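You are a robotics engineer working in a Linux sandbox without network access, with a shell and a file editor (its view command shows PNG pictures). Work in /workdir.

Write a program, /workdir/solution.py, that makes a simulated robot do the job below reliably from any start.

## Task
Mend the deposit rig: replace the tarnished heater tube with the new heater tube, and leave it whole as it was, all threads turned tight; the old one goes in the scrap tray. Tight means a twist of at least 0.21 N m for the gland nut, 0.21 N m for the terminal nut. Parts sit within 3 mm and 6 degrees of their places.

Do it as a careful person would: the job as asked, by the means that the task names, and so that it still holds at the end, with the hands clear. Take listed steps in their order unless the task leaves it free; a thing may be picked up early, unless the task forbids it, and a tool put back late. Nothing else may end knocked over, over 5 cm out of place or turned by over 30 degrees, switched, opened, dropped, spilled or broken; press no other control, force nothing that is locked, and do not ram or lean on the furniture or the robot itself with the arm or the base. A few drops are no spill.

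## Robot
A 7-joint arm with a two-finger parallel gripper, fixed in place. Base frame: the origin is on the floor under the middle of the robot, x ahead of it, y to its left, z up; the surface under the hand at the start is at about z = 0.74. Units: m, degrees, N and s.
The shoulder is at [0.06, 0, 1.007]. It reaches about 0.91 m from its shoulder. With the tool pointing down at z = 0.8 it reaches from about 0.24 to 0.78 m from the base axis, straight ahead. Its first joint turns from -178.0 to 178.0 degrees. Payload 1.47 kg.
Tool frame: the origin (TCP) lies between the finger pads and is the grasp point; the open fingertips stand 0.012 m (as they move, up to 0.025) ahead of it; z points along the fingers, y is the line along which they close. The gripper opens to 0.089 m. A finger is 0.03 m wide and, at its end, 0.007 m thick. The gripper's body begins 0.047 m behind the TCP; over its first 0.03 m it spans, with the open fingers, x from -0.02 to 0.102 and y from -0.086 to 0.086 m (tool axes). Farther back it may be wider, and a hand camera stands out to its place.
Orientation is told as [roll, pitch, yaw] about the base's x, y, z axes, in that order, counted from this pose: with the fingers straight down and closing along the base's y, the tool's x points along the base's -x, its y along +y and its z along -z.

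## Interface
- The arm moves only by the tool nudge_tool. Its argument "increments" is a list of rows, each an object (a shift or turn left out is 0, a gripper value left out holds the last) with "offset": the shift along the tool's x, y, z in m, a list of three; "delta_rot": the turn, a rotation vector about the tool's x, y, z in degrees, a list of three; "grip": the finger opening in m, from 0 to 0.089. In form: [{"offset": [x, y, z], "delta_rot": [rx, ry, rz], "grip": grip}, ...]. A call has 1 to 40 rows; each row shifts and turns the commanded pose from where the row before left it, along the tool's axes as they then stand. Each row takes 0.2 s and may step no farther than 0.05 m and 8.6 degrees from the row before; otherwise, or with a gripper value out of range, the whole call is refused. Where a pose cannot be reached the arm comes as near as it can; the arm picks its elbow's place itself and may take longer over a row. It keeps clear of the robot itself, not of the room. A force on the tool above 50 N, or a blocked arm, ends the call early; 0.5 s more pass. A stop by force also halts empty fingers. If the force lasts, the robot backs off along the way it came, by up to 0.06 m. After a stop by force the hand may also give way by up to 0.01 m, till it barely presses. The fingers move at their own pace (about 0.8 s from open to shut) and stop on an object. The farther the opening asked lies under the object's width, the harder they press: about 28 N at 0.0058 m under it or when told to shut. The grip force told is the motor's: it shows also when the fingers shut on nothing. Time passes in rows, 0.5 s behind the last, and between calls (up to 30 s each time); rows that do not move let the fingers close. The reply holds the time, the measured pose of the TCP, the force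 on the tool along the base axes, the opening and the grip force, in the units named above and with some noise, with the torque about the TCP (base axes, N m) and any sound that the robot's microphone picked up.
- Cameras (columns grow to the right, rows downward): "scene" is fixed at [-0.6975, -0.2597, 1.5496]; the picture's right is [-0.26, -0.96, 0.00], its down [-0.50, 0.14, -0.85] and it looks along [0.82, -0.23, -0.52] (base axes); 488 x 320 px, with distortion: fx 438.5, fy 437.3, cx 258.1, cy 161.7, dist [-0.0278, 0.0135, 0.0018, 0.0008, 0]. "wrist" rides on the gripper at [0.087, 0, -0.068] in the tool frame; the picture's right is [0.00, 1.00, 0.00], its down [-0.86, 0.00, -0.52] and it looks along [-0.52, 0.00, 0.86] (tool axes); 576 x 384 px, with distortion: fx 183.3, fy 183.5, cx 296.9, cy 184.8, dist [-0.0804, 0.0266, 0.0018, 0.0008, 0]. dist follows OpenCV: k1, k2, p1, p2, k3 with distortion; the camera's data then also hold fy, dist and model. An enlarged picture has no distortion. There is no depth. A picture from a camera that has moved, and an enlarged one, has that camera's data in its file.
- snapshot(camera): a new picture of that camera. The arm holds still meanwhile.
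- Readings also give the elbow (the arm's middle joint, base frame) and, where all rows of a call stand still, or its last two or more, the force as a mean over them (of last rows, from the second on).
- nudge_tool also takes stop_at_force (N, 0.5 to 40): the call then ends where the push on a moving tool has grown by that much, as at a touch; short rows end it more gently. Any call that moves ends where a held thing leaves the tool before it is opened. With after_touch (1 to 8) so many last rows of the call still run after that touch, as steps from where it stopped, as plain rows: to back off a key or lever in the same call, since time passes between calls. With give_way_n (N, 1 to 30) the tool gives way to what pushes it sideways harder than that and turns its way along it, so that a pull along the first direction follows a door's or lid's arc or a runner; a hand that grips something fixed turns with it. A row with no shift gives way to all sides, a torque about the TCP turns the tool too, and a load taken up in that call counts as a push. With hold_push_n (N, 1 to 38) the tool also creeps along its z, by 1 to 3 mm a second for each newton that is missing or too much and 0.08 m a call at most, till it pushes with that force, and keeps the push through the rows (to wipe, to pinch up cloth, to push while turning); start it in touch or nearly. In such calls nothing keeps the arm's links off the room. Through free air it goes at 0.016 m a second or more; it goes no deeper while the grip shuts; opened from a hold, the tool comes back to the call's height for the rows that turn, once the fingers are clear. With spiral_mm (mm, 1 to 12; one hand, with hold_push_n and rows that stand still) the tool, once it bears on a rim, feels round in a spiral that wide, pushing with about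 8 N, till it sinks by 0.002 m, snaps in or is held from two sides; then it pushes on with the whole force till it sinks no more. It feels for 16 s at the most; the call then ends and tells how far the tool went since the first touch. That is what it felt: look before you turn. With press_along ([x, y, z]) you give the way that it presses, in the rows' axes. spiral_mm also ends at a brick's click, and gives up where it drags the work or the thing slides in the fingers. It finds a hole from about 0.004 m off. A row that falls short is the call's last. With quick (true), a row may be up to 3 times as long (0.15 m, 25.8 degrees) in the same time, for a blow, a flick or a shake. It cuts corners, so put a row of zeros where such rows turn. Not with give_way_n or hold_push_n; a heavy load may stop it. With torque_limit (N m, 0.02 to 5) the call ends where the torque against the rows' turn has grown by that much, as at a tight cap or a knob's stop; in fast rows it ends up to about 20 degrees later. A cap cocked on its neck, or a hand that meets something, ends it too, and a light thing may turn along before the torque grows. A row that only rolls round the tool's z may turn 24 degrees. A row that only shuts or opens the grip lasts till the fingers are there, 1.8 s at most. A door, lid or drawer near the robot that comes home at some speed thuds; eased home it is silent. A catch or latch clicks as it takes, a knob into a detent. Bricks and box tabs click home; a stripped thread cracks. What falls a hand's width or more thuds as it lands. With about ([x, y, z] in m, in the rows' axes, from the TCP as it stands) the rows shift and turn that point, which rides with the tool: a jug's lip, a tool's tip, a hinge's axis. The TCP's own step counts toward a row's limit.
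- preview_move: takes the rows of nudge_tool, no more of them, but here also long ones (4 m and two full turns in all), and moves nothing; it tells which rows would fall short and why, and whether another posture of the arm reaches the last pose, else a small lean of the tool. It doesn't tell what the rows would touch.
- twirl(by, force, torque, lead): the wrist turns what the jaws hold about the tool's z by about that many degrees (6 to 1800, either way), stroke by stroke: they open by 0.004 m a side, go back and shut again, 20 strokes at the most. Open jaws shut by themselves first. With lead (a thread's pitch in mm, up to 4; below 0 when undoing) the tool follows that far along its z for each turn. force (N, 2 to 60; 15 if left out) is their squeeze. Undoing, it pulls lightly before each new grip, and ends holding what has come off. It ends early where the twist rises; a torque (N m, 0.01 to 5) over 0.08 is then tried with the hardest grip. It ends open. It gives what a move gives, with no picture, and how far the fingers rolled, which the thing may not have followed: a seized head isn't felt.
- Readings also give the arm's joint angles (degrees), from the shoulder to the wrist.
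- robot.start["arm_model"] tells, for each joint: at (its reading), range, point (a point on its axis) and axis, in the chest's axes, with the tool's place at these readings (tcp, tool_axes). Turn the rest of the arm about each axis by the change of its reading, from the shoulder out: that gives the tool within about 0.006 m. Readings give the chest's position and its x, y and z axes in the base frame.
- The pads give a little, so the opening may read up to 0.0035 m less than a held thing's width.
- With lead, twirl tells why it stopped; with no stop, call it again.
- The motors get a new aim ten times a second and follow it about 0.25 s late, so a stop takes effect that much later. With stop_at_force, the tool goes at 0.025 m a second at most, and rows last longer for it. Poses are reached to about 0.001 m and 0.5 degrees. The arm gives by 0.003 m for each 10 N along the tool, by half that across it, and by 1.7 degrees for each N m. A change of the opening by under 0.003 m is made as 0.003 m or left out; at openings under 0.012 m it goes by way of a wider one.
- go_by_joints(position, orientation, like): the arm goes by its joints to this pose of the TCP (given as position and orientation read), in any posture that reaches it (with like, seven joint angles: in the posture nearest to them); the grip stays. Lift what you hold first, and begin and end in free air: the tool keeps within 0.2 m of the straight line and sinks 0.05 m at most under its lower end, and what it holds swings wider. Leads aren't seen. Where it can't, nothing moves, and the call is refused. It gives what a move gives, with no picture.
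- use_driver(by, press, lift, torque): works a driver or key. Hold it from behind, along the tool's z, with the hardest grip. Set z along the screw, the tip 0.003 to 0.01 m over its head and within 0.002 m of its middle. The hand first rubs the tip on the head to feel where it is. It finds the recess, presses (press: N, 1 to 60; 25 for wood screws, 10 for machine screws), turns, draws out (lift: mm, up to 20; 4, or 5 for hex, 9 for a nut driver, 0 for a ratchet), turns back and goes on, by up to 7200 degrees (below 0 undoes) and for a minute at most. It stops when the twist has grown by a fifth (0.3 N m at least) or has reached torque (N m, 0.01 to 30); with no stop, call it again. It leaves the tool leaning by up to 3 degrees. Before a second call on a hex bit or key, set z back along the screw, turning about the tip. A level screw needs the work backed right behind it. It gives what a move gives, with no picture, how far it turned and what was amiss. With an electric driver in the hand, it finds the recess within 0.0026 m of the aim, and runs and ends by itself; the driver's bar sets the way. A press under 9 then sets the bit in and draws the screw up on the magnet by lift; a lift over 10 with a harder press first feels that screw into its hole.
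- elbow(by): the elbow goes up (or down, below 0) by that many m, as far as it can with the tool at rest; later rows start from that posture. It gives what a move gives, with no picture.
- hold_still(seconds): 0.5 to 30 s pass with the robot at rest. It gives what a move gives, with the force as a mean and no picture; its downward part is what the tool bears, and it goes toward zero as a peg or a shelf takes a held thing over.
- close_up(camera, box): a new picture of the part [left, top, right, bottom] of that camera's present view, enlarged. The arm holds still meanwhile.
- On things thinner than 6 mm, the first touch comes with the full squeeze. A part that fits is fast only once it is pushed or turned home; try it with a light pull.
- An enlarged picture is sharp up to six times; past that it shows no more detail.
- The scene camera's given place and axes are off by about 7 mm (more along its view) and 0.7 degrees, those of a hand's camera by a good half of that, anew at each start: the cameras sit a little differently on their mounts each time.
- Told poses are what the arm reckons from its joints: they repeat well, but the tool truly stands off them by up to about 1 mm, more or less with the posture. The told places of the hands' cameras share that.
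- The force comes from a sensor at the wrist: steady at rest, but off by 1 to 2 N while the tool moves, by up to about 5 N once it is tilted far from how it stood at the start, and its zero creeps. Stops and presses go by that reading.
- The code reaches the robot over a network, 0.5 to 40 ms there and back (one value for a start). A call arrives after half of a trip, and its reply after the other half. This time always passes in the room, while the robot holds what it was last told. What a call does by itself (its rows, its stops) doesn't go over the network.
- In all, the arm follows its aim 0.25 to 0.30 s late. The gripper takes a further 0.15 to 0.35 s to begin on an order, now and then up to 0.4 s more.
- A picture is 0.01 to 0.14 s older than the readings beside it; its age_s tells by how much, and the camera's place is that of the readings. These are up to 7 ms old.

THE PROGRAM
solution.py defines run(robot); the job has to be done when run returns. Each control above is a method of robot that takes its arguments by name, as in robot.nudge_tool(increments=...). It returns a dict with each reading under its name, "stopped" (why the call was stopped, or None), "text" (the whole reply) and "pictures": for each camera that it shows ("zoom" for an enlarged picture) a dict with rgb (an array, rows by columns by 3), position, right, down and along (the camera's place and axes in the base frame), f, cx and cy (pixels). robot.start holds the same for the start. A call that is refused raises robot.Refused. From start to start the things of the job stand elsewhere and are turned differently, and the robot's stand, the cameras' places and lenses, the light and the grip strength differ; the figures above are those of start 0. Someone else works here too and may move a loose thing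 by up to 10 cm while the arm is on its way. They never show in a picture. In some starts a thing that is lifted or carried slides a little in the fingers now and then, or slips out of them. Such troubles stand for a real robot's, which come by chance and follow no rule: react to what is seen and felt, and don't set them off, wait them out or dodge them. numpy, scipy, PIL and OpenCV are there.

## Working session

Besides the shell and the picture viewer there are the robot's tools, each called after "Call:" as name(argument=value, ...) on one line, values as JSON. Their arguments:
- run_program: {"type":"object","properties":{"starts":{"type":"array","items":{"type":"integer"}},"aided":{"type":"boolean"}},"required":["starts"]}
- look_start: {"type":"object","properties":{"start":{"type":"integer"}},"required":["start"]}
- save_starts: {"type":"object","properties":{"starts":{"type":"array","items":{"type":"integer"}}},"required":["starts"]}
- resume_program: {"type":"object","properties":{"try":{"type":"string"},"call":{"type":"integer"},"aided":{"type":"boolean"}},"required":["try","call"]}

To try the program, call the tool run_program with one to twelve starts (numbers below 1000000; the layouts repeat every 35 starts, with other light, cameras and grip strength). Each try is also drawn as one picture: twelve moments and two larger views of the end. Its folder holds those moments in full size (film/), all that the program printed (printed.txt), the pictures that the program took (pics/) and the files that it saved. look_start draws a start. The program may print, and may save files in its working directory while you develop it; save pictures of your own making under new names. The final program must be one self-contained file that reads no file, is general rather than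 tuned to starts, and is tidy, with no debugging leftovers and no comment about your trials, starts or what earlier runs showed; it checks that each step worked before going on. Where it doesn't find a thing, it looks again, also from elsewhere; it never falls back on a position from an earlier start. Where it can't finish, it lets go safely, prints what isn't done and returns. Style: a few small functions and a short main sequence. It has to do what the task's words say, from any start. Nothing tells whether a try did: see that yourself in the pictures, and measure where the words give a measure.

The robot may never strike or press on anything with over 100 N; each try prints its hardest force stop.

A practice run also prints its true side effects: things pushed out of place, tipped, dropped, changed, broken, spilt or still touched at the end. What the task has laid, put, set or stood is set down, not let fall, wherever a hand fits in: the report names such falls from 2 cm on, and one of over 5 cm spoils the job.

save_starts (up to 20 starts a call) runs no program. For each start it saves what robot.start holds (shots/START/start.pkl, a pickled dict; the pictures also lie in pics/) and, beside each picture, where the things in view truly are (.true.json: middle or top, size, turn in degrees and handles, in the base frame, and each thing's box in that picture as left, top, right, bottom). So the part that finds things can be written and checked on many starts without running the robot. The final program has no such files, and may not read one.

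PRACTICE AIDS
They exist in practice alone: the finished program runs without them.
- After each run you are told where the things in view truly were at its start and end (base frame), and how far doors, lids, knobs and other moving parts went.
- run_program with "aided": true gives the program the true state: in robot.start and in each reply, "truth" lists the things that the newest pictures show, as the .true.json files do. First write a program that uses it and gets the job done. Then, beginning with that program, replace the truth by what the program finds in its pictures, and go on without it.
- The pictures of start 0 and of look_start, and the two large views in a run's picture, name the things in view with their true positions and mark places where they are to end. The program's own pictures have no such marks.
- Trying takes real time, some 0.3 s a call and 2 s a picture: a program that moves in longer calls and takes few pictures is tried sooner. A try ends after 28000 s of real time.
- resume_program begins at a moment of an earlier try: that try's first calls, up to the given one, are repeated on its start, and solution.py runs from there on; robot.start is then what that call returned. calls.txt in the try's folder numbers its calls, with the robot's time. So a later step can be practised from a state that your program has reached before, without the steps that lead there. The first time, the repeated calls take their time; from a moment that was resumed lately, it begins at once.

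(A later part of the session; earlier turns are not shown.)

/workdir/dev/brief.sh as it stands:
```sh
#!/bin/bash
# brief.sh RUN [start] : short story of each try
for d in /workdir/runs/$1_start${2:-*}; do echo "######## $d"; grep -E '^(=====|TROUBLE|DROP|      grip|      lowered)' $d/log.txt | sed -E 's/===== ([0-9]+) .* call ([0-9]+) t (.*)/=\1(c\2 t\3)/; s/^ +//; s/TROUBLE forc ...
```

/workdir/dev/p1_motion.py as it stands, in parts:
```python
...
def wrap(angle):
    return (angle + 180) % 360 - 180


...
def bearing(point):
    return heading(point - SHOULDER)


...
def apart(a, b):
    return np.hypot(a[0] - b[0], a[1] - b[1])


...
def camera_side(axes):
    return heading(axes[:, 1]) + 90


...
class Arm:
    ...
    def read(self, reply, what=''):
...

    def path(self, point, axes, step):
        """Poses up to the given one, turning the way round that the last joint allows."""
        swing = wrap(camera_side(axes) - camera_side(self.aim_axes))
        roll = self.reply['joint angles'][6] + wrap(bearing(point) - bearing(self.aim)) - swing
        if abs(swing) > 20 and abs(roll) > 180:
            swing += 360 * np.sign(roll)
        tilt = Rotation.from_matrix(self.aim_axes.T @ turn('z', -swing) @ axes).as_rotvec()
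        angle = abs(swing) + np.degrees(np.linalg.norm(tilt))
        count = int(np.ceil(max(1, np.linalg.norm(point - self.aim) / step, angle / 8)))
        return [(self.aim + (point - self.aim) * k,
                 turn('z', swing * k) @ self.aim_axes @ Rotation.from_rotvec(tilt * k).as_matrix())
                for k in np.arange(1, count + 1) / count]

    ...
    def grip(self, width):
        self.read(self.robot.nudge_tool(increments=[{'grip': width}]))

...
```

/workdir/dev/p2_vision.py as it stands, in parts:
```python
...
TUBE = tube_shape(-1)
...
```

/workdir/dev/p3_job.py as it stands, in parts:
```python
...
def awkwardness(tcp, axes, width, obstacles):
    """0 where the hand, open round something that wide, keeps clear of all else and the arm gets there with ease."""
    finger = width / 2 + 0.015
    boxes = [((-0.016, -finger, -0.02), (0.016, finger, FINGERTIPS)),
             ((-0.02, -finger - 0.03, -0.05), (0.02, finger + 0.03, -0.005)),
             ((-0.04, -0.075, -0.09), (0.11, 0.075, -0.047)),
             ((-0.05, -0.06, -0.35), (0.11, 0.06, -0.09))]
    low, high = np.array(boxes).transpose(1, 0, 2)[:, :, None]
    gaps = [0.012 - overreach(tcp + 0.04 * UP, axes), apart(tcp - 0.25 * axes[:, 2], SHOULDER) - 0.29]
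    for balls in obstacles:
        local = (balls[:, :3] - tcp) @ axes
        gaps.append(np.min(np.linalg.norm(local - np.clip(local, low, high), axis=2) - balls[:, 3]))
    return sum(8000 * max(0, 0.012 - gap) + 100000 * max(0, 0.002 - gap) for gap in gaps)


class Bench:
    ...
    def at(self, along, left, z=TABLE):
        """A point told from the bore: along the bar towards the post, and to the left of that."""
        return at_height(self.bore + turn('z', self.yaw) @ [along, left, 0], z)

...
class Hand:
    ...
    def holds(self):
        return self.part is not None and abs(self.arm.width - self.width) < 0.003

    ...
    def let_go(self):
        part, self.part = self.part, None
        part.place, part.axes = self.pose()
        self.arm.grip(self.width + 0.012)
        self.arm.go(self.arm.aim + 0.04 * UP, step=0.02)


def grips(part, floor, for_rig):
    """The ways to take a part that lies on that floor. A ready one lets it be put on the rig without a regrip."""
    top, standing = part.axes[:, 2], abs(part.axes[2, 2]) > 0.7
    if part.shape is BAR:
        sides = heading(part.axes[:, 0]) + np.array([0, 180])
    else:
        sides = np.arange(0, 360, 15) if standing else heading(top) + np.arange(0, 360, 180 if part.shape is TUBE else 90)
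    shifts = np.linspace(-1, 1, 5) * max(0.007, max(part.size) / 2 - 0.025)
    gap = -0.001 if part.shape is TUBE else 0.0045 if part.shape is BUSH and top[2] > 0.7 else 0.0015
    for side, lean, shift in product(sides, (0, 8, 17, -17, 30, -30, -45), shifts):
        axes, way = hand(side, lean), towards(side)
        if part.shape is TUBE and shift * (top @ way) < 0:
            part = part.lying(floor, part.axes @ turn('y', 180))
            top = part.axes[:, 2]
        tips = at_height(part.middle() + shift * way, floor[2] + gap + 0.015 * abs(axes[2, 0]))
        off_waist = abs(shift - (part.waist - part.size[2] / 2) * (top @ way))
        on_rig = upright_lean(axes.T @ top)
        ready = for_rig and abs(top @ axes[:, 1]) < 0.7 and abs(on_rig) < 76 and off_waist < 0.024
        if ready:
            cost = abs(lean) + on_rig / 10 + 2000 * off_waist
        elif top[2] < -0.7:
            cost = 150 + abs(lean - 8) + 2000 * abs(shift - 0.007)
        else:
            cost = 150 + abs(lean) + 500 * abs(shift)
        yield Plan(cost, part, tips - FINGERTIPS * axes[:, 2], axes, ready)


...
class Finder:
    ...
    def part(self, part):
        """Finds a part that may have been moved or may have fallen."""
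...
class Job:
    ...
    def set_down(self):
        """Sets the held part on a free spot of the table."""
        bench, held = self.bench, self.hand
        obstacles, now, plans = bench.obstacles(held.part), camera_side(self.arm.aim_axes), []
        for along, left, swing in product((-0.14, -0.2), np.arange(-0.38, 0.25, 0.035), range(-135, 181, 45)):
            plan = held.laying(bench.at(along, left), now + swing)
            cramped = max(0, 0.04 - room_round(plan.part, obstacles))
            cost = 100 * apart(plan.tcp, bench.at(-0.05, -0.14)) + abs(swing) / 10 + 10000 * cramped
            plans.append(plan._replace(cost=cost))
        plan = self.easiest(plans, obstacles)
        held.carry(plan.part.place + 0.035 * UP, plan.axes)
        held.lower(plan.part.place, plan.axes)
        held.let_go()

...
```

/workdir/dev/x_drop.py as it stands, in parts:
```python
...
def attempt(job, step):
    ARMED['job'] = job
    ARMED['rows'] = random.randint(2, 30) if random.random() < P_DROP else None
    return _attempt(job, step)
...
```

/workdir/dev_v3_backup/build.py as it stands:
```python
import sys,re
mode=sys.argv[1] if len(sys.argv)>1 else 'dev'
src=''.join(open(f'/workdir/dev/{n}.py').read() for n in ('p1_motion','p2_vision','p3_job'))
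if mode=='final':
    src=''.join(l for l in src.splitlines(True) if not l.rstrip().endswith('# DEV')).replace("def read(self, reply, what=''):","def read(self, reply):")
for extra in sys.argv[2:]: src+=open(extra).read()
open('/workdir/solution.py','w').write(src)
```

```bash
cd /workdir/dev && python - <<'E'
s=open('p3_job.py').read()
def rep(a,b):
    global s
    assert s.count(a)==1,a
    s=s.replace(a,b)
rep("((-0.04, -0.075, -0.09), (0.11, 0.075, -0.047)),","((-0.04, -0.065, -0.09), (0.11, 0.065, -0.047)),")
rep("SHOULDER) - 0.29]","SHOULDER) - 0.22]")
rep("""    return sum(8000 * max(0, 0.012 - gap) + 100000 * max(0, 0.002 - gap) for gap in gaps)
""","""    wound_up = max(0, abs(wrap(camera_side(axes) - bearing(tcp))) - 130)
    return 2 * wound_up + sum(8000 * max(0, 0.012 - gap) + 100000 * max(0, 0.002 - gap) for gap in gaps)
""")
rep("np.arange(0, 360, 180 if part.shape is TUBE else 90)","np.arange(0, 360, 180 if part.shape is TUBE else 30)")
rep("abs(top @ axes[:, 1]) < 0.7 and abs(on_rig)","abs(top @ axes[:, 1]) < 0.1 and abs(on_rig)")
rep("""            cost = 150 + abs(lean) + 500 * abs(shift)
""","""            cost = 150 + abs(lean) + 500 * abs(shift) + 60 * abs((top @ way) * (top @ axes[:, 1]))
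""")
rep("return self.part is not None and abs(self.arm.width - self.width) < 0.003","return self.part is not None and -0.003 < self.arm.width - self.width < 0.01")
rep("self.arm.grip(self.width + 0.012)","self.arm.grip(self.arm.width + 0.012)")
rep("""            cost = 100 * apart(plan.tcp, bench.at(-0.05, -0.14)) + abs(swing) / 10 + 10000 * cramped
""","""            wound_up = max(0, abs(self.arm.roll_after(plan.tcp, swing)) - 150)
            cost = 100 * apart(plan.tcp, bench.at(-0.05, -0.14)) + abs(swing) / 10 + 10000 * cramped + 10 * wound_up
""")
open('p3_job.py','w').write(s)
s=open('p1_motion.py').read()
rep("""    def path(self, point, axes, step):""","""    def roll_after(self, point, swing):
        \"\"\"About where the last joint stands after a move to that point with the hand swung round that far.\"\"\"
        return self.reply['joint angles'][6] + wrap(bearing(point) - bearing(self.aim)) - swing

    def path(self, point, axes, step):""")
rep("""        roll = self.reply['joint angles'][6] + wrap(bearing(point) - bearing(self.aim)) - swing
""","""        roll = self.roll_after(point, swing)
""")
open('p1_motion.py','w').write(s)
E
sed -i 's/random.randint(2, 30)/random.randint(2, 22)/' x_drop.py
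sed -i 's/      grip|/      plan|/' brief.sh
python build.py dev x_drop.py && python t10.py | grep plan | head -22
```

```text
insulator bush       plan 254 184 uv [-0.013  0.156] side 29 lean -30 top 0 
gland nut       plan 0 0 uv [-0.14 -0.15] side 0 lean 0 top 1 ready
bus bar       plan 57 0 uv [ 0.049 -0.132] side -21 lean 0 top 1 ready
terminal nut       plan 0 0 uv [-0.089 -0.201] side 0 lean 0 top 1 ready
insulator bush       plan 0 0 uv [-0.15  0.05] side 0 lean 0 top 1 ready
insulator bush       plan 152 150 uv [-0.143  0.057] side 45 lean 8 top -1 
insulator bush       plan 26 24 uv [-0.147  0.052] side 40 lean 17 top 0 ready
insulator bush       plan 18 10 uv [-0.16   0.046] side -160 lean 17 top 0 ready
insulator bush       plan 337 196 uv [ 0.032 -0.044] side -80 lean 17 top 0 
insulator bush       plan 12 10 uv [-0.192  0.307] side 40 lean 17 top 0 ready
gland nut       plan 1 0 uv [-0.15  0.05] side -15 lean 0 top 1 ready
gland nut       plan 153 150 uv [-0.145  0.041] side -60 lean 8 top -1 
gland nut       plan 27 25 uv [-0.14   0.058] side 40 lean 30 top 0 ready
gland nut       plan 24 16 uv [-0.154  0.049] side -160 lean 17 top 0 ready
gland nut       plan 438 196 uv [ 0.032 -0.044] side -80 lean 17 top 0 
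gland nut       plan 400 64 uv [-0.181  0.316] side -140 lean -45 top 0 ready
terminal nut       plan 1 0 uv [-0.15  0.05] side 15 lean 0 top 1 ready
terminal nut       plan 153 150 uv [-0.145  0.059] side 60 lean 8 top -1 
terminal nut       plan 31 24 uv [-0.142  0.057] side -140 lean -17 top 0 ready
terminal nut       plan 25 24 uv [-0.16   0.046] side 20 lean -17 top 0 ready
terminal nut       plan 438 209 uv [ 0.023 -0.048] side -110 lean 30 top 0 
terminal nut       plan 2023 199 uv [-0.216  0.319] side -50 lean -45 top 0 
```

Call:
run_program(starts=[12,13,14,15,16,17], aided=true)

```text
start 12: the program ran to its end; ended at 1013 s after 422 calls; force stops 0; side effects: none; picture: runs/028_start12/film.png
truly, at the start (base frame, m): new heater tube middle [0.465, 0.571, 0.824], turned -92.0 degrees; bus bar middle [0.565, 0.37, 0.895], turned 0.0 degrees; gland nut middle [0.51, 0.37, 0.867], turned 0.0 degrees; terminal nut middle [0.565, 0.37, 0.908], turned 0.0 degrees; tarnished heater tube middle [0.51, 0.37, 0.834], turned 0.0 degrees; tray top [0.55, 0.12, 0.744], turned -90.0 degrees; scrap tray middle [0.55, 0.12, 0.751], turned -90.0 degrees
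truly, at the end (base frame, m): 
Mishap: forced drop.
Mishap: forced drop.
Mishap: forced drop.
Mishap: forced drop.
Mishap: forced drop.
Mishap: forced drop.
Mishap: the insulator bush is not in the fingers.
Mishap: the insulator bush is not in the fingers.
Mishap: the insulator bush is not in the fingers.
Mishap: the insulator bush does not come up.
Not done: put back the insulator bush; put back the gland nut; put back the bus bar; put back the terminal nut

start 13: the program ran to its end; ended at 1783 s after 436 calls; force stops 0; side effects: none; picture: runs/028_start13/film.png
truly, at the start (base frame, m): new heater tube middle [0.315, 0.526, 0.824], turned -32.0 degrees; bus bar middle [0.491, 0.52, 0.895], turned 45.0 degrees; gland nut middle [0.453, 0.481, 0.867], turned 45.0 degrees; terminal nut middle [0.491, 0.52, 0.908], turned 45.0 degrees; tray top [0.658, 0.332, 0.744], turned -45.0 degrees
truly, at the end (base frame, m): new heater tube middle [0.452, 0.481, 0.835], turned -76.0 degrees; bus bar middle [0.492, 0.52, 0.895], turned 45.0 degrees; gland nut middle [0.453, 0.481, 0.867], turned 84.0 degrees; terminal nut middle [0.491, 0.52, 0.908], turned 120.0 degrees; tarnished heater tube middle [0.658, 0.332, 0.747], turned 45.0 degrees; tray top [0.658, 0.333, 0.744], turned -45.0 degrees; heater tube holder middle [0.292, 0.54, 0.762], turned -32.0 degrees; leaflet middle [0.776, 0.647, 0.873], turned -41.0 degrees; scrap tray middle [0.658, 0.333, 0.751], turned -45.0 degrees
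Mishap: forced drop.
Mishap: forced drop.
Mishap: forced drop.
Mishap: the gland nut is not in the fingers.
Mishap: forced drop.
Mishap: forced drop.
The rig is mended.

start 14: the program ran to its end; ended at 755 s after 340 calls; force stops 0; side effects: none; picture: runs/028_start14/film.png
truly, at the start (base frame, m): new heater tube middle [0.578, -0.431, 0.824], turned -131.0 degrees; bus bar middle [0.449, -0.492, 0.895], turned -45.0 degrees; gland nut middle [0.41, -0.453, 0.867], turned -45.0 degrees; terminal nut middle [0.449, -0.492, 0.908], turned -45.0 degrees; tarnished heater tube middle [0.41, -0.453, 0.834], turned -45.0 degrees; tray top [0.261, -0.658, 0.744], turned -135.0 degrees
truly, at the end (base frame, m): new heater tube middle [0.578, -0.431, 0.824], turned -131.0 degrees; bus bar middle [0.449, -0.492, 0.895], turned -45.0 degrees; gland nut middle [0.41, -0.453, 0.867], turned -45.0 degrees; tarnished heater tube middle [0.41, -0.453, 0.834], turned -45.0 degrees; tray top [0.261, -0.658, 0.744], turned -135.0 degrees; heater tube holder middle [0.594, -0.413, 0.762], turned -131.0 degrees; scrap tray middle [0.261, -0.658, 0.751], turned -135.0 degrees; leaflet middle [0.76, -0.641, 0.873], turned -140.0 degrees
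Mishap: forced drop.
Mishap: the terminal nut was not found.
Mishap: the terminal nut was not found.
Mishap: the terminal nut was not found.
Mishap: the terminal nut was not found.
Not done: take off the terminal nut; take off the bus bar; take off the gland nut; take off the insulator bush; put the tarnished tube in the scrap tray; fit the new tube; put back the insulator bush; put back the gland nut; put back the bus bar; put back the terminal nut

start 15: the program ran to its end; ended at 1881 s after 784 calls; force stops 0; side effects: ht nut on the floor; ht tray was pushed out of place; ht gland was dropped, not set down; ht bar was dropped, not set down; picture: runs/028_start15/film.png
truly, at the start (base frame, m): new heater tube middle [0.75, 0.093, 0.824], turned -51.0 degrees; bus bar middle [0.615, 0.02, 0.895], turned 0.0 degrees; gland nut middle [0.56, 0.02, 0.867], turned 0.0 degrees; terminal nut middle [0.615, 0.02, 0.908], turned 0.0 degrees; tray top [0.6, -0.23, 0.744], turned -90.0 degrees
truly, at the end (base frame, m): new heater tube middle [0.56, 0.021, 0.835], turned -61.0 degrees; bus bar middle [0.614, 0.02, 0.895], turned -2.0 degrees; gland nut middle [0.56, 0.02, 0.867], turned 102.0 degrees; tarnished heater tube middle [0.579, -0.146, 0.76], turned -176.0 degrees; tray top [0.604, -0.111, 0.75], turned -84.0 degrees; heater tube holder middle [0.735, 0.112, 0.762], turned -51.0 degrees; scrap tray middle [0.604, -0.112, 0.757], turned -84.0 degrees; leaflet middle [0.943, 0.158, 0.873], turned -84.0 degrees
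Mishap: forced drop.
Mishap: forced drop.
Mishap: forced drop.
Mishap: forced drop.
Mishap: forced drop.
Mishap: forced drop.
Mishap: forced drop.
Mishap: forced drop.
Mishap: forced drop.
Mishap: the fingers met something at the bus bar.
Mishap: the bus bar is not seated.
Mishap: forced drop.
Mishap: the terminal nut was not found.
Mishap: the terminal nut was not found.
Mishap: the terminal nut was not found.
Mishap: the terminal nut was not found.
Not done: put back the terminal nut

start 16: the program ran to its end; ended at 1628 s after 572 calls; force stops 0; side effects: none; picture: runs/028_start16/film.png
truly, at the start (base frame, m): new heater tube middle [0.572, -0.103, 0.824], turned -73.0 degrees; bus bar middle [0.565, -0.23, 0.895], turned 0.0 degrees; gland nut middle [0.51, -0.23, 0.867], turned 0.0 degrees; terminal nut middle [0.565, -0.23, 0.908], turned 0.0 degrees; tray top [0.55, -0.48, 0.744], turned -90.0 degrees; heater tube holder middle [0.565, -0.08, 0.762], turned -73.0 degrees
truly, at the end (base frame, m): new heater tube middle [0.51, -0.23, 0.835], turned 42.0 degrees; bus bar middle [0.565, -0.23, 0.895], turned 180.0 degrees; gland nut middle [0.51, -0.23, 0.867], turned 31.0 degrees; terminal nut middle [0.565, -0.23, 0.908], turned 149.0 degrees; tarnished heater tube middle [0.549, -0.481, 0.747], turned -3.0 degrees; tray top [0.555, -0.48, 0.744], turned -93.0 degrees; heater tube holder middle [0.564, -0.08, 0.762], turned -79.0 degrees; leaflet middle [0.832, -0.236, 0.873], turned -72.0 degrees; scrap tray middle [0.555, -0.48, 0.751], turned -93.0 degrees
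Mishap: forced drop.
Mishap: forced drop.
Mishap: forced drop.
Mishap: the new tube does not go on.
Mishap: forced drop.
Mishap: a move was stopped: stopped in row 20: the held thing left the tool.
Mishap: forced drop.
Mishap: forced drop.
The rig is mended.

start 17: the program ran to its end; ended at 1288 s after 438 calls; force stops 0; side effects: none; picture: runs/028_start17/film.png
truly, at the start (base frame, m): new heater tube middle [0.574, -0.267, 0.824], turned -174.0 degrees; bus bar middle [0.449, -0.421, 0.895], turned -45.0 degrees; gland nut middle [0.41, -0.382, 0.867], turned -45.0 degrees; terminal nut middle [0.449, -0.421, 0.908], turned -45.0 degrees; tarnished heater tube middle [0.41, -0.382, 0.834], turned -45.0 degrees; tray top [0.262, -0.587, 0.744], turned -135.0 degrees; heater tube holder middle [0.597, -0.264, 0.762], turned -174.0 degrees
truly, at the end (base frame, m): new heater tube middle [0.41, -0.382, 0.835], turned 165.0 degrees; bus bar middle [0.449, -0.422, 0.895], turned -45.0 degrees; gland nut middle [0.41, -0.382, 0.867], turned 148.0 degrees; terminal nut middle [0.449, -0.421, 0.908], turned 10.0 degrees; tarnished heater tube middle [0.262, -0.589, 0.747], turned -45.0 degrees; tray top [0.262, -0.587, 0.744], turned -135.0 degrees; leaflet middle [0.583, -0.633, 0.873], turned -126.0 degrees; heater tube holder middle [0.597, -0.264, 0.762], turned -174.0 degrees; scrap tray middle [0.262, -0.587, 0.751], turned -135.0 degrees
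Mishap: forced drop.
Mishap: forced drop.
Mishap: forced drop.
Mishap: forced drop.
Mishap: the bus bar is not in the fingers.
The rig is mended.
```

```bash
cd /workdir; dev/brief.sh 028 | sed 's/plan //g; s/uv //g; s/insulator //g; s/terminal //g; s/tarnished/old/g' | cut -c1-900
```

```text
######## /workdir/runs/028_start12
=1(c42 t74.5);22 13 [-0.139, -0.135] side 166 lean 0 top 1 ;DROP nut at [-0.1395, -0.1357] z 0.8352;
=2(c82 t321.7);9 9 [-0.14, -0.17] side 0 lean 0 top 1 ;DROP bus bar at [-0.0177, -0.064] z 0.9566;
=3(c118 t378.8);11 10 [-0.14, -0.17] side 21 lean 0 top 1 ;DROP gland nut at [-0.0603, -0.0731] z 0.9644;
=4(c144 t615.4);11 11 [-0.141, -0.205] side 0 lean 0 top 1 ;DROP bush at [-0.1404, -0.2052] z 0.8711;
=5(c181 t660.1);DROP old tube at [0.0026, -0.0152] z 1.0433;low 0.7563
=7(c261 t783.0);1 1 [-0.177, -0.205] side 5 lean 8 top 0 ready;DROP bush at [-0.1033, -0.1285] z 0.9575;268 224 [-0.056, 0.028] side -11 lean -45 top 0 ;TROUBLE the bush is not in the fingers;274 209 [-0.05, 0.028] side 169 lean 30 top 0 ;TROUBLE the bush is not in the fingers;351 209 [-0.043, 0.037] side 163 lean 30 top 0 ;TROUBLE the bush is not in the fingers;323 209 [-0.044, 0.033] side 176 lean 30 top 0 ;TROUBLE the bush does not come up;
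Not done: put back the bush; put back the gland nut; put back the bus bar; put back the nut
######## /workdir/runs/028_start13
=2(c60 t290.4);11 11 [-0.14, -0.205] side 0 lean 0 top 1 ;DROP bus bar at [-0.1396, -0.2047] z 0.8642;
=3(c82 t328.6);DROP gland nut at [-0.0006, -0.0005] z 0.9546;26 21 [-0.14, -0.065] side 96 lean 0 top 1 ;low 0.7415
=6(c172 t899.6);DROP new tube at [-0.0646, 0.1297] z 0.9253;low 0.7784;low 0.7772;low 0.776;low 0.7748;low 0.7537
=8(c259 t1060.9);1 0 [-0.14, -0.065] side -30 lean 0 top 1 ready;TROUBLE the gland nut is not in the fingers;0 0 [-0.209, -0.025] side 0 lean 0 top 1 ready;DROP gland nut at [-0.0003, -0.0001] z 0.9454;low 0.8611
=9(c343 t1483.4);15 15 [-0.146, -0.209] side -3 lean -17 top 1 ready;DROP bus bar at [-0.0803, -0.1389] z 0.9644;0 0 [-0.068, -0.127] side 2 lean 0 top 1 ready;low 0.8906
The rig is mended.
######## /workdir/runs/028_start14
=1(c42 t77.1);22 18 [-0.14, -0.135] side 70 lean 0 top 1 ;DROP nut at [-0.1072, -0.113] z 0.9604;TROUBLE the nut was not found;TROUBLE the nut was not found;TROUBLE the nut was not found;TROUBLE the nut was not found;
Not done: take off the nut; take off the bus bar; take off the gland nut; take off the bush; put the old tube in the scrap tray; fit the new tube; put back the bush; put back the gland nut; put back the bus bar; put back the nut
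######## /workdir/runs/028_start15
=1(c42 t73.3);22 18 [-0.14, -0.135] side 76 lean 0 top 1 ;DROP nut at [-0.1071, -0.1128] z 0.9604;
=2(c81 t319.9);13 13 [-0.14, -0.24] side 0 lean 0 top 1 ;DROP bus bar at [-0.1406, -0.24] z 0.959;
=3(c103 t366.7);22 16 [-0.14, -0.066] side 110 lean 0 top 1 ;DROP gland nut at [-0.1395, -0.0666] z 0.9036;
=4(c147 t693.5);DROP bush at [0.0002, 0.0002] z 0.9553;12 12 [-0.14, -0.065] side 0 lean 0 top 1 ;low 0.7398
=5(c179 t737.5);DROP old tube at [-0.0068, -0.0132] z 0.9469;low 0.7573
=6(c231 t819.3);DROP new tube at [0.0007, 0.0004] z 1.0268;
=7(c277 t878.8);1 0 [-0.139, -0.066] side 15 lean 0 top 1 ready;DROP bush at [-0.1395, -0.0666] z 0.9639;14 10 [-0.12, 0.042] side 80 lean 17 top 0 ready;low 0.863
=8(c336 t963.6);0 0 [-0.202, -0.09] side 0 lean 0 top 1 ready;DROP gland nut at [0.001, -0.0001] z 0.9444;low 0.861
=9(c387 t1229.1);0 0 [-0.133, -0.252] side -1 lean 0 top 1 ready;DROP bus bar at [0.0349, -0.028] z 0.9609;728 0 [0.038, -0.13] side 1 lean 0 top 1 ready;TROUBLE the fingers met something at the bus bar;743 15 [0.031, -0.129] side 1 lean -17 top 1 ready;low 0.8908;TROUBLE the bus bar is not seated
=10(c537 t1500.0);150 150 [-0.136, -0.147] side 0 lean 8 top -1 ;15 15 [-0.155, -0.24] side 0 lean -62 top 0 ;DROP nut at [-0.1554, -0.2406] z 0.8967;TROUBLE the nut was not found;TROUBLE the nut was not found;TROUBLE the nut was not found;TROUBLE the nut was not found;
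Not done: put back the nut
######## /workdir/runs/028_start16
=3(c75 t315.9);DROP gland nut at [-0.0004, -0.0003] z 0.9633;20 16 [-0.14, -0.065] side 84 lean 0 top 1 ;low 0.7395
=4(c111 t603.3);16 16 [-0.2, -0.1] side 0 lean 0 top 1 ;DROP bush at [-0.0573, -0.0282] z 0.9651;
=6(c178 t699.3);DROP new tube at [0.0618, 0.127] z 1.0104;low 0.8648;low 0.8639;low 0.8627;low 0.7779;TROUBLE the new tube does not go on;low 0.7781;low 0.7326;150 150 [-0.015, 0.161] side 6 lean 0 top 0 ;16 16 [-0.139, -0.275] side 6 lean 0 top 0 ;low 0.7428;24 24 [-0.087, -0.27] side 5 lean 17 top 0 ready;low 0.7823
=7(c306 t947.4);12 10 [-0.2, -0.02] side 40 lean 17 top 0 ready;DROP bush at [-0.0466, -0.0125] z 0.9581;56 17 [-0.083, -0.048] side -74 lean 17 top 0 ready;TROUBLE a move was stopped: stopped in row 20: the held thing left the tool;154 150 [0.069, -0.095] side -75 lean 8 top -1 ;22 19 [-0.144, 0.02] side -75 lean -62 top 0 ;low 0.7535;13 10 [-0.135, -0.003] side -72 lean 17 top 0 ready;low 0.8617
=9(c446 t1264.5);9 0 [-0.142, -0.204] side 179 lean 0 top 1 ready;DROP bus bar at [-0.0303, -0.0881] z 0.9594;3 -1 [-0.027, -0.088] side -79 lean 0 top 1 ready;low 0.896
=10(c488 t1341.3);0 0 [-0.14, -0.134] side 0 lean 0 top 1 ready;DROP nut at [-0.1401, -0.1341] z 0.9259;150 150 [-0.104, -0.177] side 0 lean 8 top -1 ;10 10 [-0.154, -0.135] side 0 lean -62 top 0 ;low 0.7585;10 10 [-0.133, -0.133] side -4 lean 17 top 0 ready;low 0.9072;
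The rig is mended.
######## /workdir/runs/028_start17
=2(c59 t288.6);11 11 [-0.14, -0.205] side 0 lean 0 top 1 ;DROP bus bar at [-0.1402, -0.2048] z 0.8328;
=5(c113 t498.6);DROP old tube at [-0.0086, -0.0129] z 1.0826;low 0.7575
=7(c193 t626.0);1 0 [-0.199, -0.1] side 15 lean 0 top 1 ready;DROP bush at [-0.0845, -0.0423] z 0.962;155 150 [-0.037, -0.388] side -105 lean 8 top -1 ;23 18 [-0.136, 0.019] side -105 lean -62 top 0 ;low 0.7522;15 10 [-0.141, -0.003] side -104 lean 17 top 0 ready;low 0.9153;low 0.8637
=8(c283 t782.4);1 0 [-0.139, -0.065] side -30 lean 0 top 1 ready;DROP gland nut at [-0.1391, -0.0653] z 0.8567;28 25 [-0.184, 0.088] side 47 lean -17 top 0 ready;low 0.8619
=9(c349 t998.3);1 0 [-0.138, -0.21] side -19 lean 0 top 1 ready;TROUBLE the bus bar is not in the fingers;1 0 [-0.214, -0.163] side -19 lean 0 top 1 ready;low 0.8913
The rig is mended.
```

```bash
cd /workdir && awk '/===== 1 /,0' runs/028_start14/log.txt | grep -v '^   \.' | grep -v ' sight' | cut -c1-200 | head -24; echo; awk '/===== 7/,0' runs/028_start12/log.txt | grep -v '^   \.' | grep -v ' sight' | cut -c1-200 | tail -22; awk '/===== 7/,0' runs/028_start12/log.txt | tail -14 | cut -c1-170
```

```text
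===== 1 take off the terminal nut call 42 t 77.1
   seen terminal nut [0.4479, -0.4911, 0.9001] [[0.449, -0.492, 0.908], [0.9, 0.917], -45.0, 0]
      plan 22 18 uv [-0.14, -0.135] side 70 lean 0 top 1 
DROP terminal nut at uv [-0.1072, -0.113] z 0.9604
TROUBLE forced drop
   seen terminal nut None [[0.159, 0.096, 0.054], [0.046, 0.063], -43.0, 180]
   seen terminal nut None [[0.159, 0.096, 0.054], [0.046, 0.063], -43.0, 180]
   seen terminal nut None [[0.159, 0.096, 0.054], [0.046, 0.063], -43.0, 180]
   hints 18 [[0.4628, -0.4883, 0.75]] [[0.159, 0.096, 0.054], [0.046, 0.063], -43.0, 180]
   seen terminal nut None [[0.159, 0.096, 0.054], [0.046, 0.063], -43.0, 180]
   hints 20 [] [[0.159, 0.096, 0.054], [0.046, 0.063], -43.0, 180]
   hints 21 [[0.4647, -0.4904, 0.75]] [[0.159, 0.096, 0.054], [0.046, 0.063], -43.0, 180]
   seen terminal nut None [[0.159, 0.096, 0.054], [0.046, 0.063], -43.0, 180]
   hints 23 [] [[0.159, 0.096, 0.054], [0.046, 0.063], -43.0, 180]
   hints 24 [] [[0.159, 0.096, 0.054], [0.046, 0.063], -43.0, 180]
   hints 25 [] [[0.159, 0.096, 0.054], [0.046, 0.063], -43.0, 180]
   hints 26 [] [[0.159, 0.096, 0.054], [0.046, 0.063], -43.0, 180]
   hints 27 [[0.4392, -0.5144, 0.75]] [[0.159, 0.096, 0.054], [0.046, 0.063], -43.0, 180]
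   seen terminal nut None [[0.159, 0.096, 0.054], [0.046, 0.063], -43.0, 180]
   hints 29 [] [[0.159, 0.096, 0.054], [0.046, 0.063], -43.0, 180]
   hints 30 [[0.4424, -0.4904, 0.75]] [[0.159, 0.096, 0.054], [0.046, 0.063], -43.0, 180]
   seen terminal nut None [[0.159, 0.096, 0.054], [0.046, 0.063], -43.0, 180]
TROUBLE the terminal nut was not found
   seen terminal nut None [[0.159, 0.096, 0.054], [0.046, 0.063], -43.0, 180]

   seen insulator bush None None
   seen insulator bush None None
   seen insulator bush None None
   hints 65 [[0.4801, 0.3974, 0.75]] None
   seen insulator bush [0.4729, 0.3879, 0.7563] None
      plan 274 209 uv [-0.05, 0.028] side 169 lean 30 top 0 
TROUBLE the insulator bush is not in the fingers
   seen insulator bush None None
   seen insulator bush None None
   seen insulator bush None None
   hints 71 [] None
   hints 72 [[0.486, 0.401, 0.75]] None
   seen insulator bush [0.4788, 0.3959, 0.7557] None
      plan 351 209 uv [-0.043, 0.037] side 163 lean 30 top 0 
TROUBLE the insulator bush is not in the fingers
   seen insulator bush None None
   seen insulator bush None None
   seen insulator bush None None
   hints 78 [[0.4888, 0.4049, 0.75]] None
   seen insulator bush [0.4778, 0.3984, 0.7555] None
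      plan 323 209 uv [-0.044, 0.033] side 176 lean 30 top 0 
TROUBLE the insulator bush does not come up
      plan 323 209 uv [-0.044, 0.033] side 176 lean 30 top 0 
   .  t 990.9 [0.4886, 0.4049, 0.9846] [0.0, -0.1, 89.9] F [1.2, 0.6, 0.2] T [-0.08, 0.15, 0.0] w 0.0295 0.1 q7 139.1  
   .  t 999.0 [0.4654, 0.4034, 0.9846] [-0.2, -30.0, -3.9] F [1.7, 0.5, 0.0] T [-0.08, 0.2, -0.06] w 0.0295 0.1 q7 -93.0  
   .  t 1000.6 [0.466, 0.4036, 0.8186] [-0.1, -30.1, -4.0] F [2.0, 0.7, -0.3] T [-0.09, 0.21, -0.06] w 0.0295 0.0 q7 -71.7  
   .  t 1002.7 [0.4665, 0.4033, 0.779] [-0.1, -30.0, -4.0] F [1.9, 0.2, -0.2] T [-0.05, 0.22, -0.04] w 0.0295 0.0 q7 -67.1  
   .  t 1004.2 [0.4664, 0.4062, 0.7792] [0.2, -30.1, -4.3] F [3.9, 5.7, -0.4] T [0.01, 0.17, -0.19] w 0.018 27.8 q7 -66.8  
   .  t 1005.4 [0.4664, 0.4062, 0.7792] [0.4, -30.0, -4.6] F [2.9, 3.8, -0.3] T [-0.03, 0.19, -0.17] w 0.0175 28.2 q7 -66.6 STOP stopped in row 2: the force on the tool c
   .  t 1006.5 [0.4666, 0.4027, 0.7793] [0.4, -30.0, -4.6] F [1.7, 0.3, -0.1] T [-0.05, 0.19, -0.04] w 0.0293 0.1 q7 -66.6  
   .  t 1007.6 [0.4662, 0.403, 0.8197] [0.1, -29.8, -4.3] F [2.0, 0.3, -0.3] T [-0.06, 0.21, -0.06] w 0.0293 0.1 q7 -71.8  
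TROUBLE the insulator bush does not come up
   .  t 1008.8 [0.4664, 0.4034, 0.8199] [0.1, -29.8, -4.3] F [1.9, 0.3, -0.3] T [-0.07, 0.19, -0.05] w 0.0293 0.1 q7 -71.9  
   .  t 1009.8 [0.4665, 0.4034, 0.82] [0.1, -29.8, -4.3] F [1.9, 0.4, -0.5] T [-0.08, 0.19, -0.05] w 0.0293 0.0 q7 -71.9  
   .  t 1011.1 [0.4665, 0.4034, 0.82] [0.1, -29.8, -4.3] F [1.8, 0.4, -0.4] T [-0.07, 0.18, -0.05] w 0.0452 0.0 q7 -71.9  
   .  t 1012.7 [0.4666, 0.403, 0.9848] [0.1, -29.8, -4.3] F [2.0, 0.3, -0.2] T [-0.07, 0.19, -0.04] w 0.0452 0.0 q7 -92.8  
```

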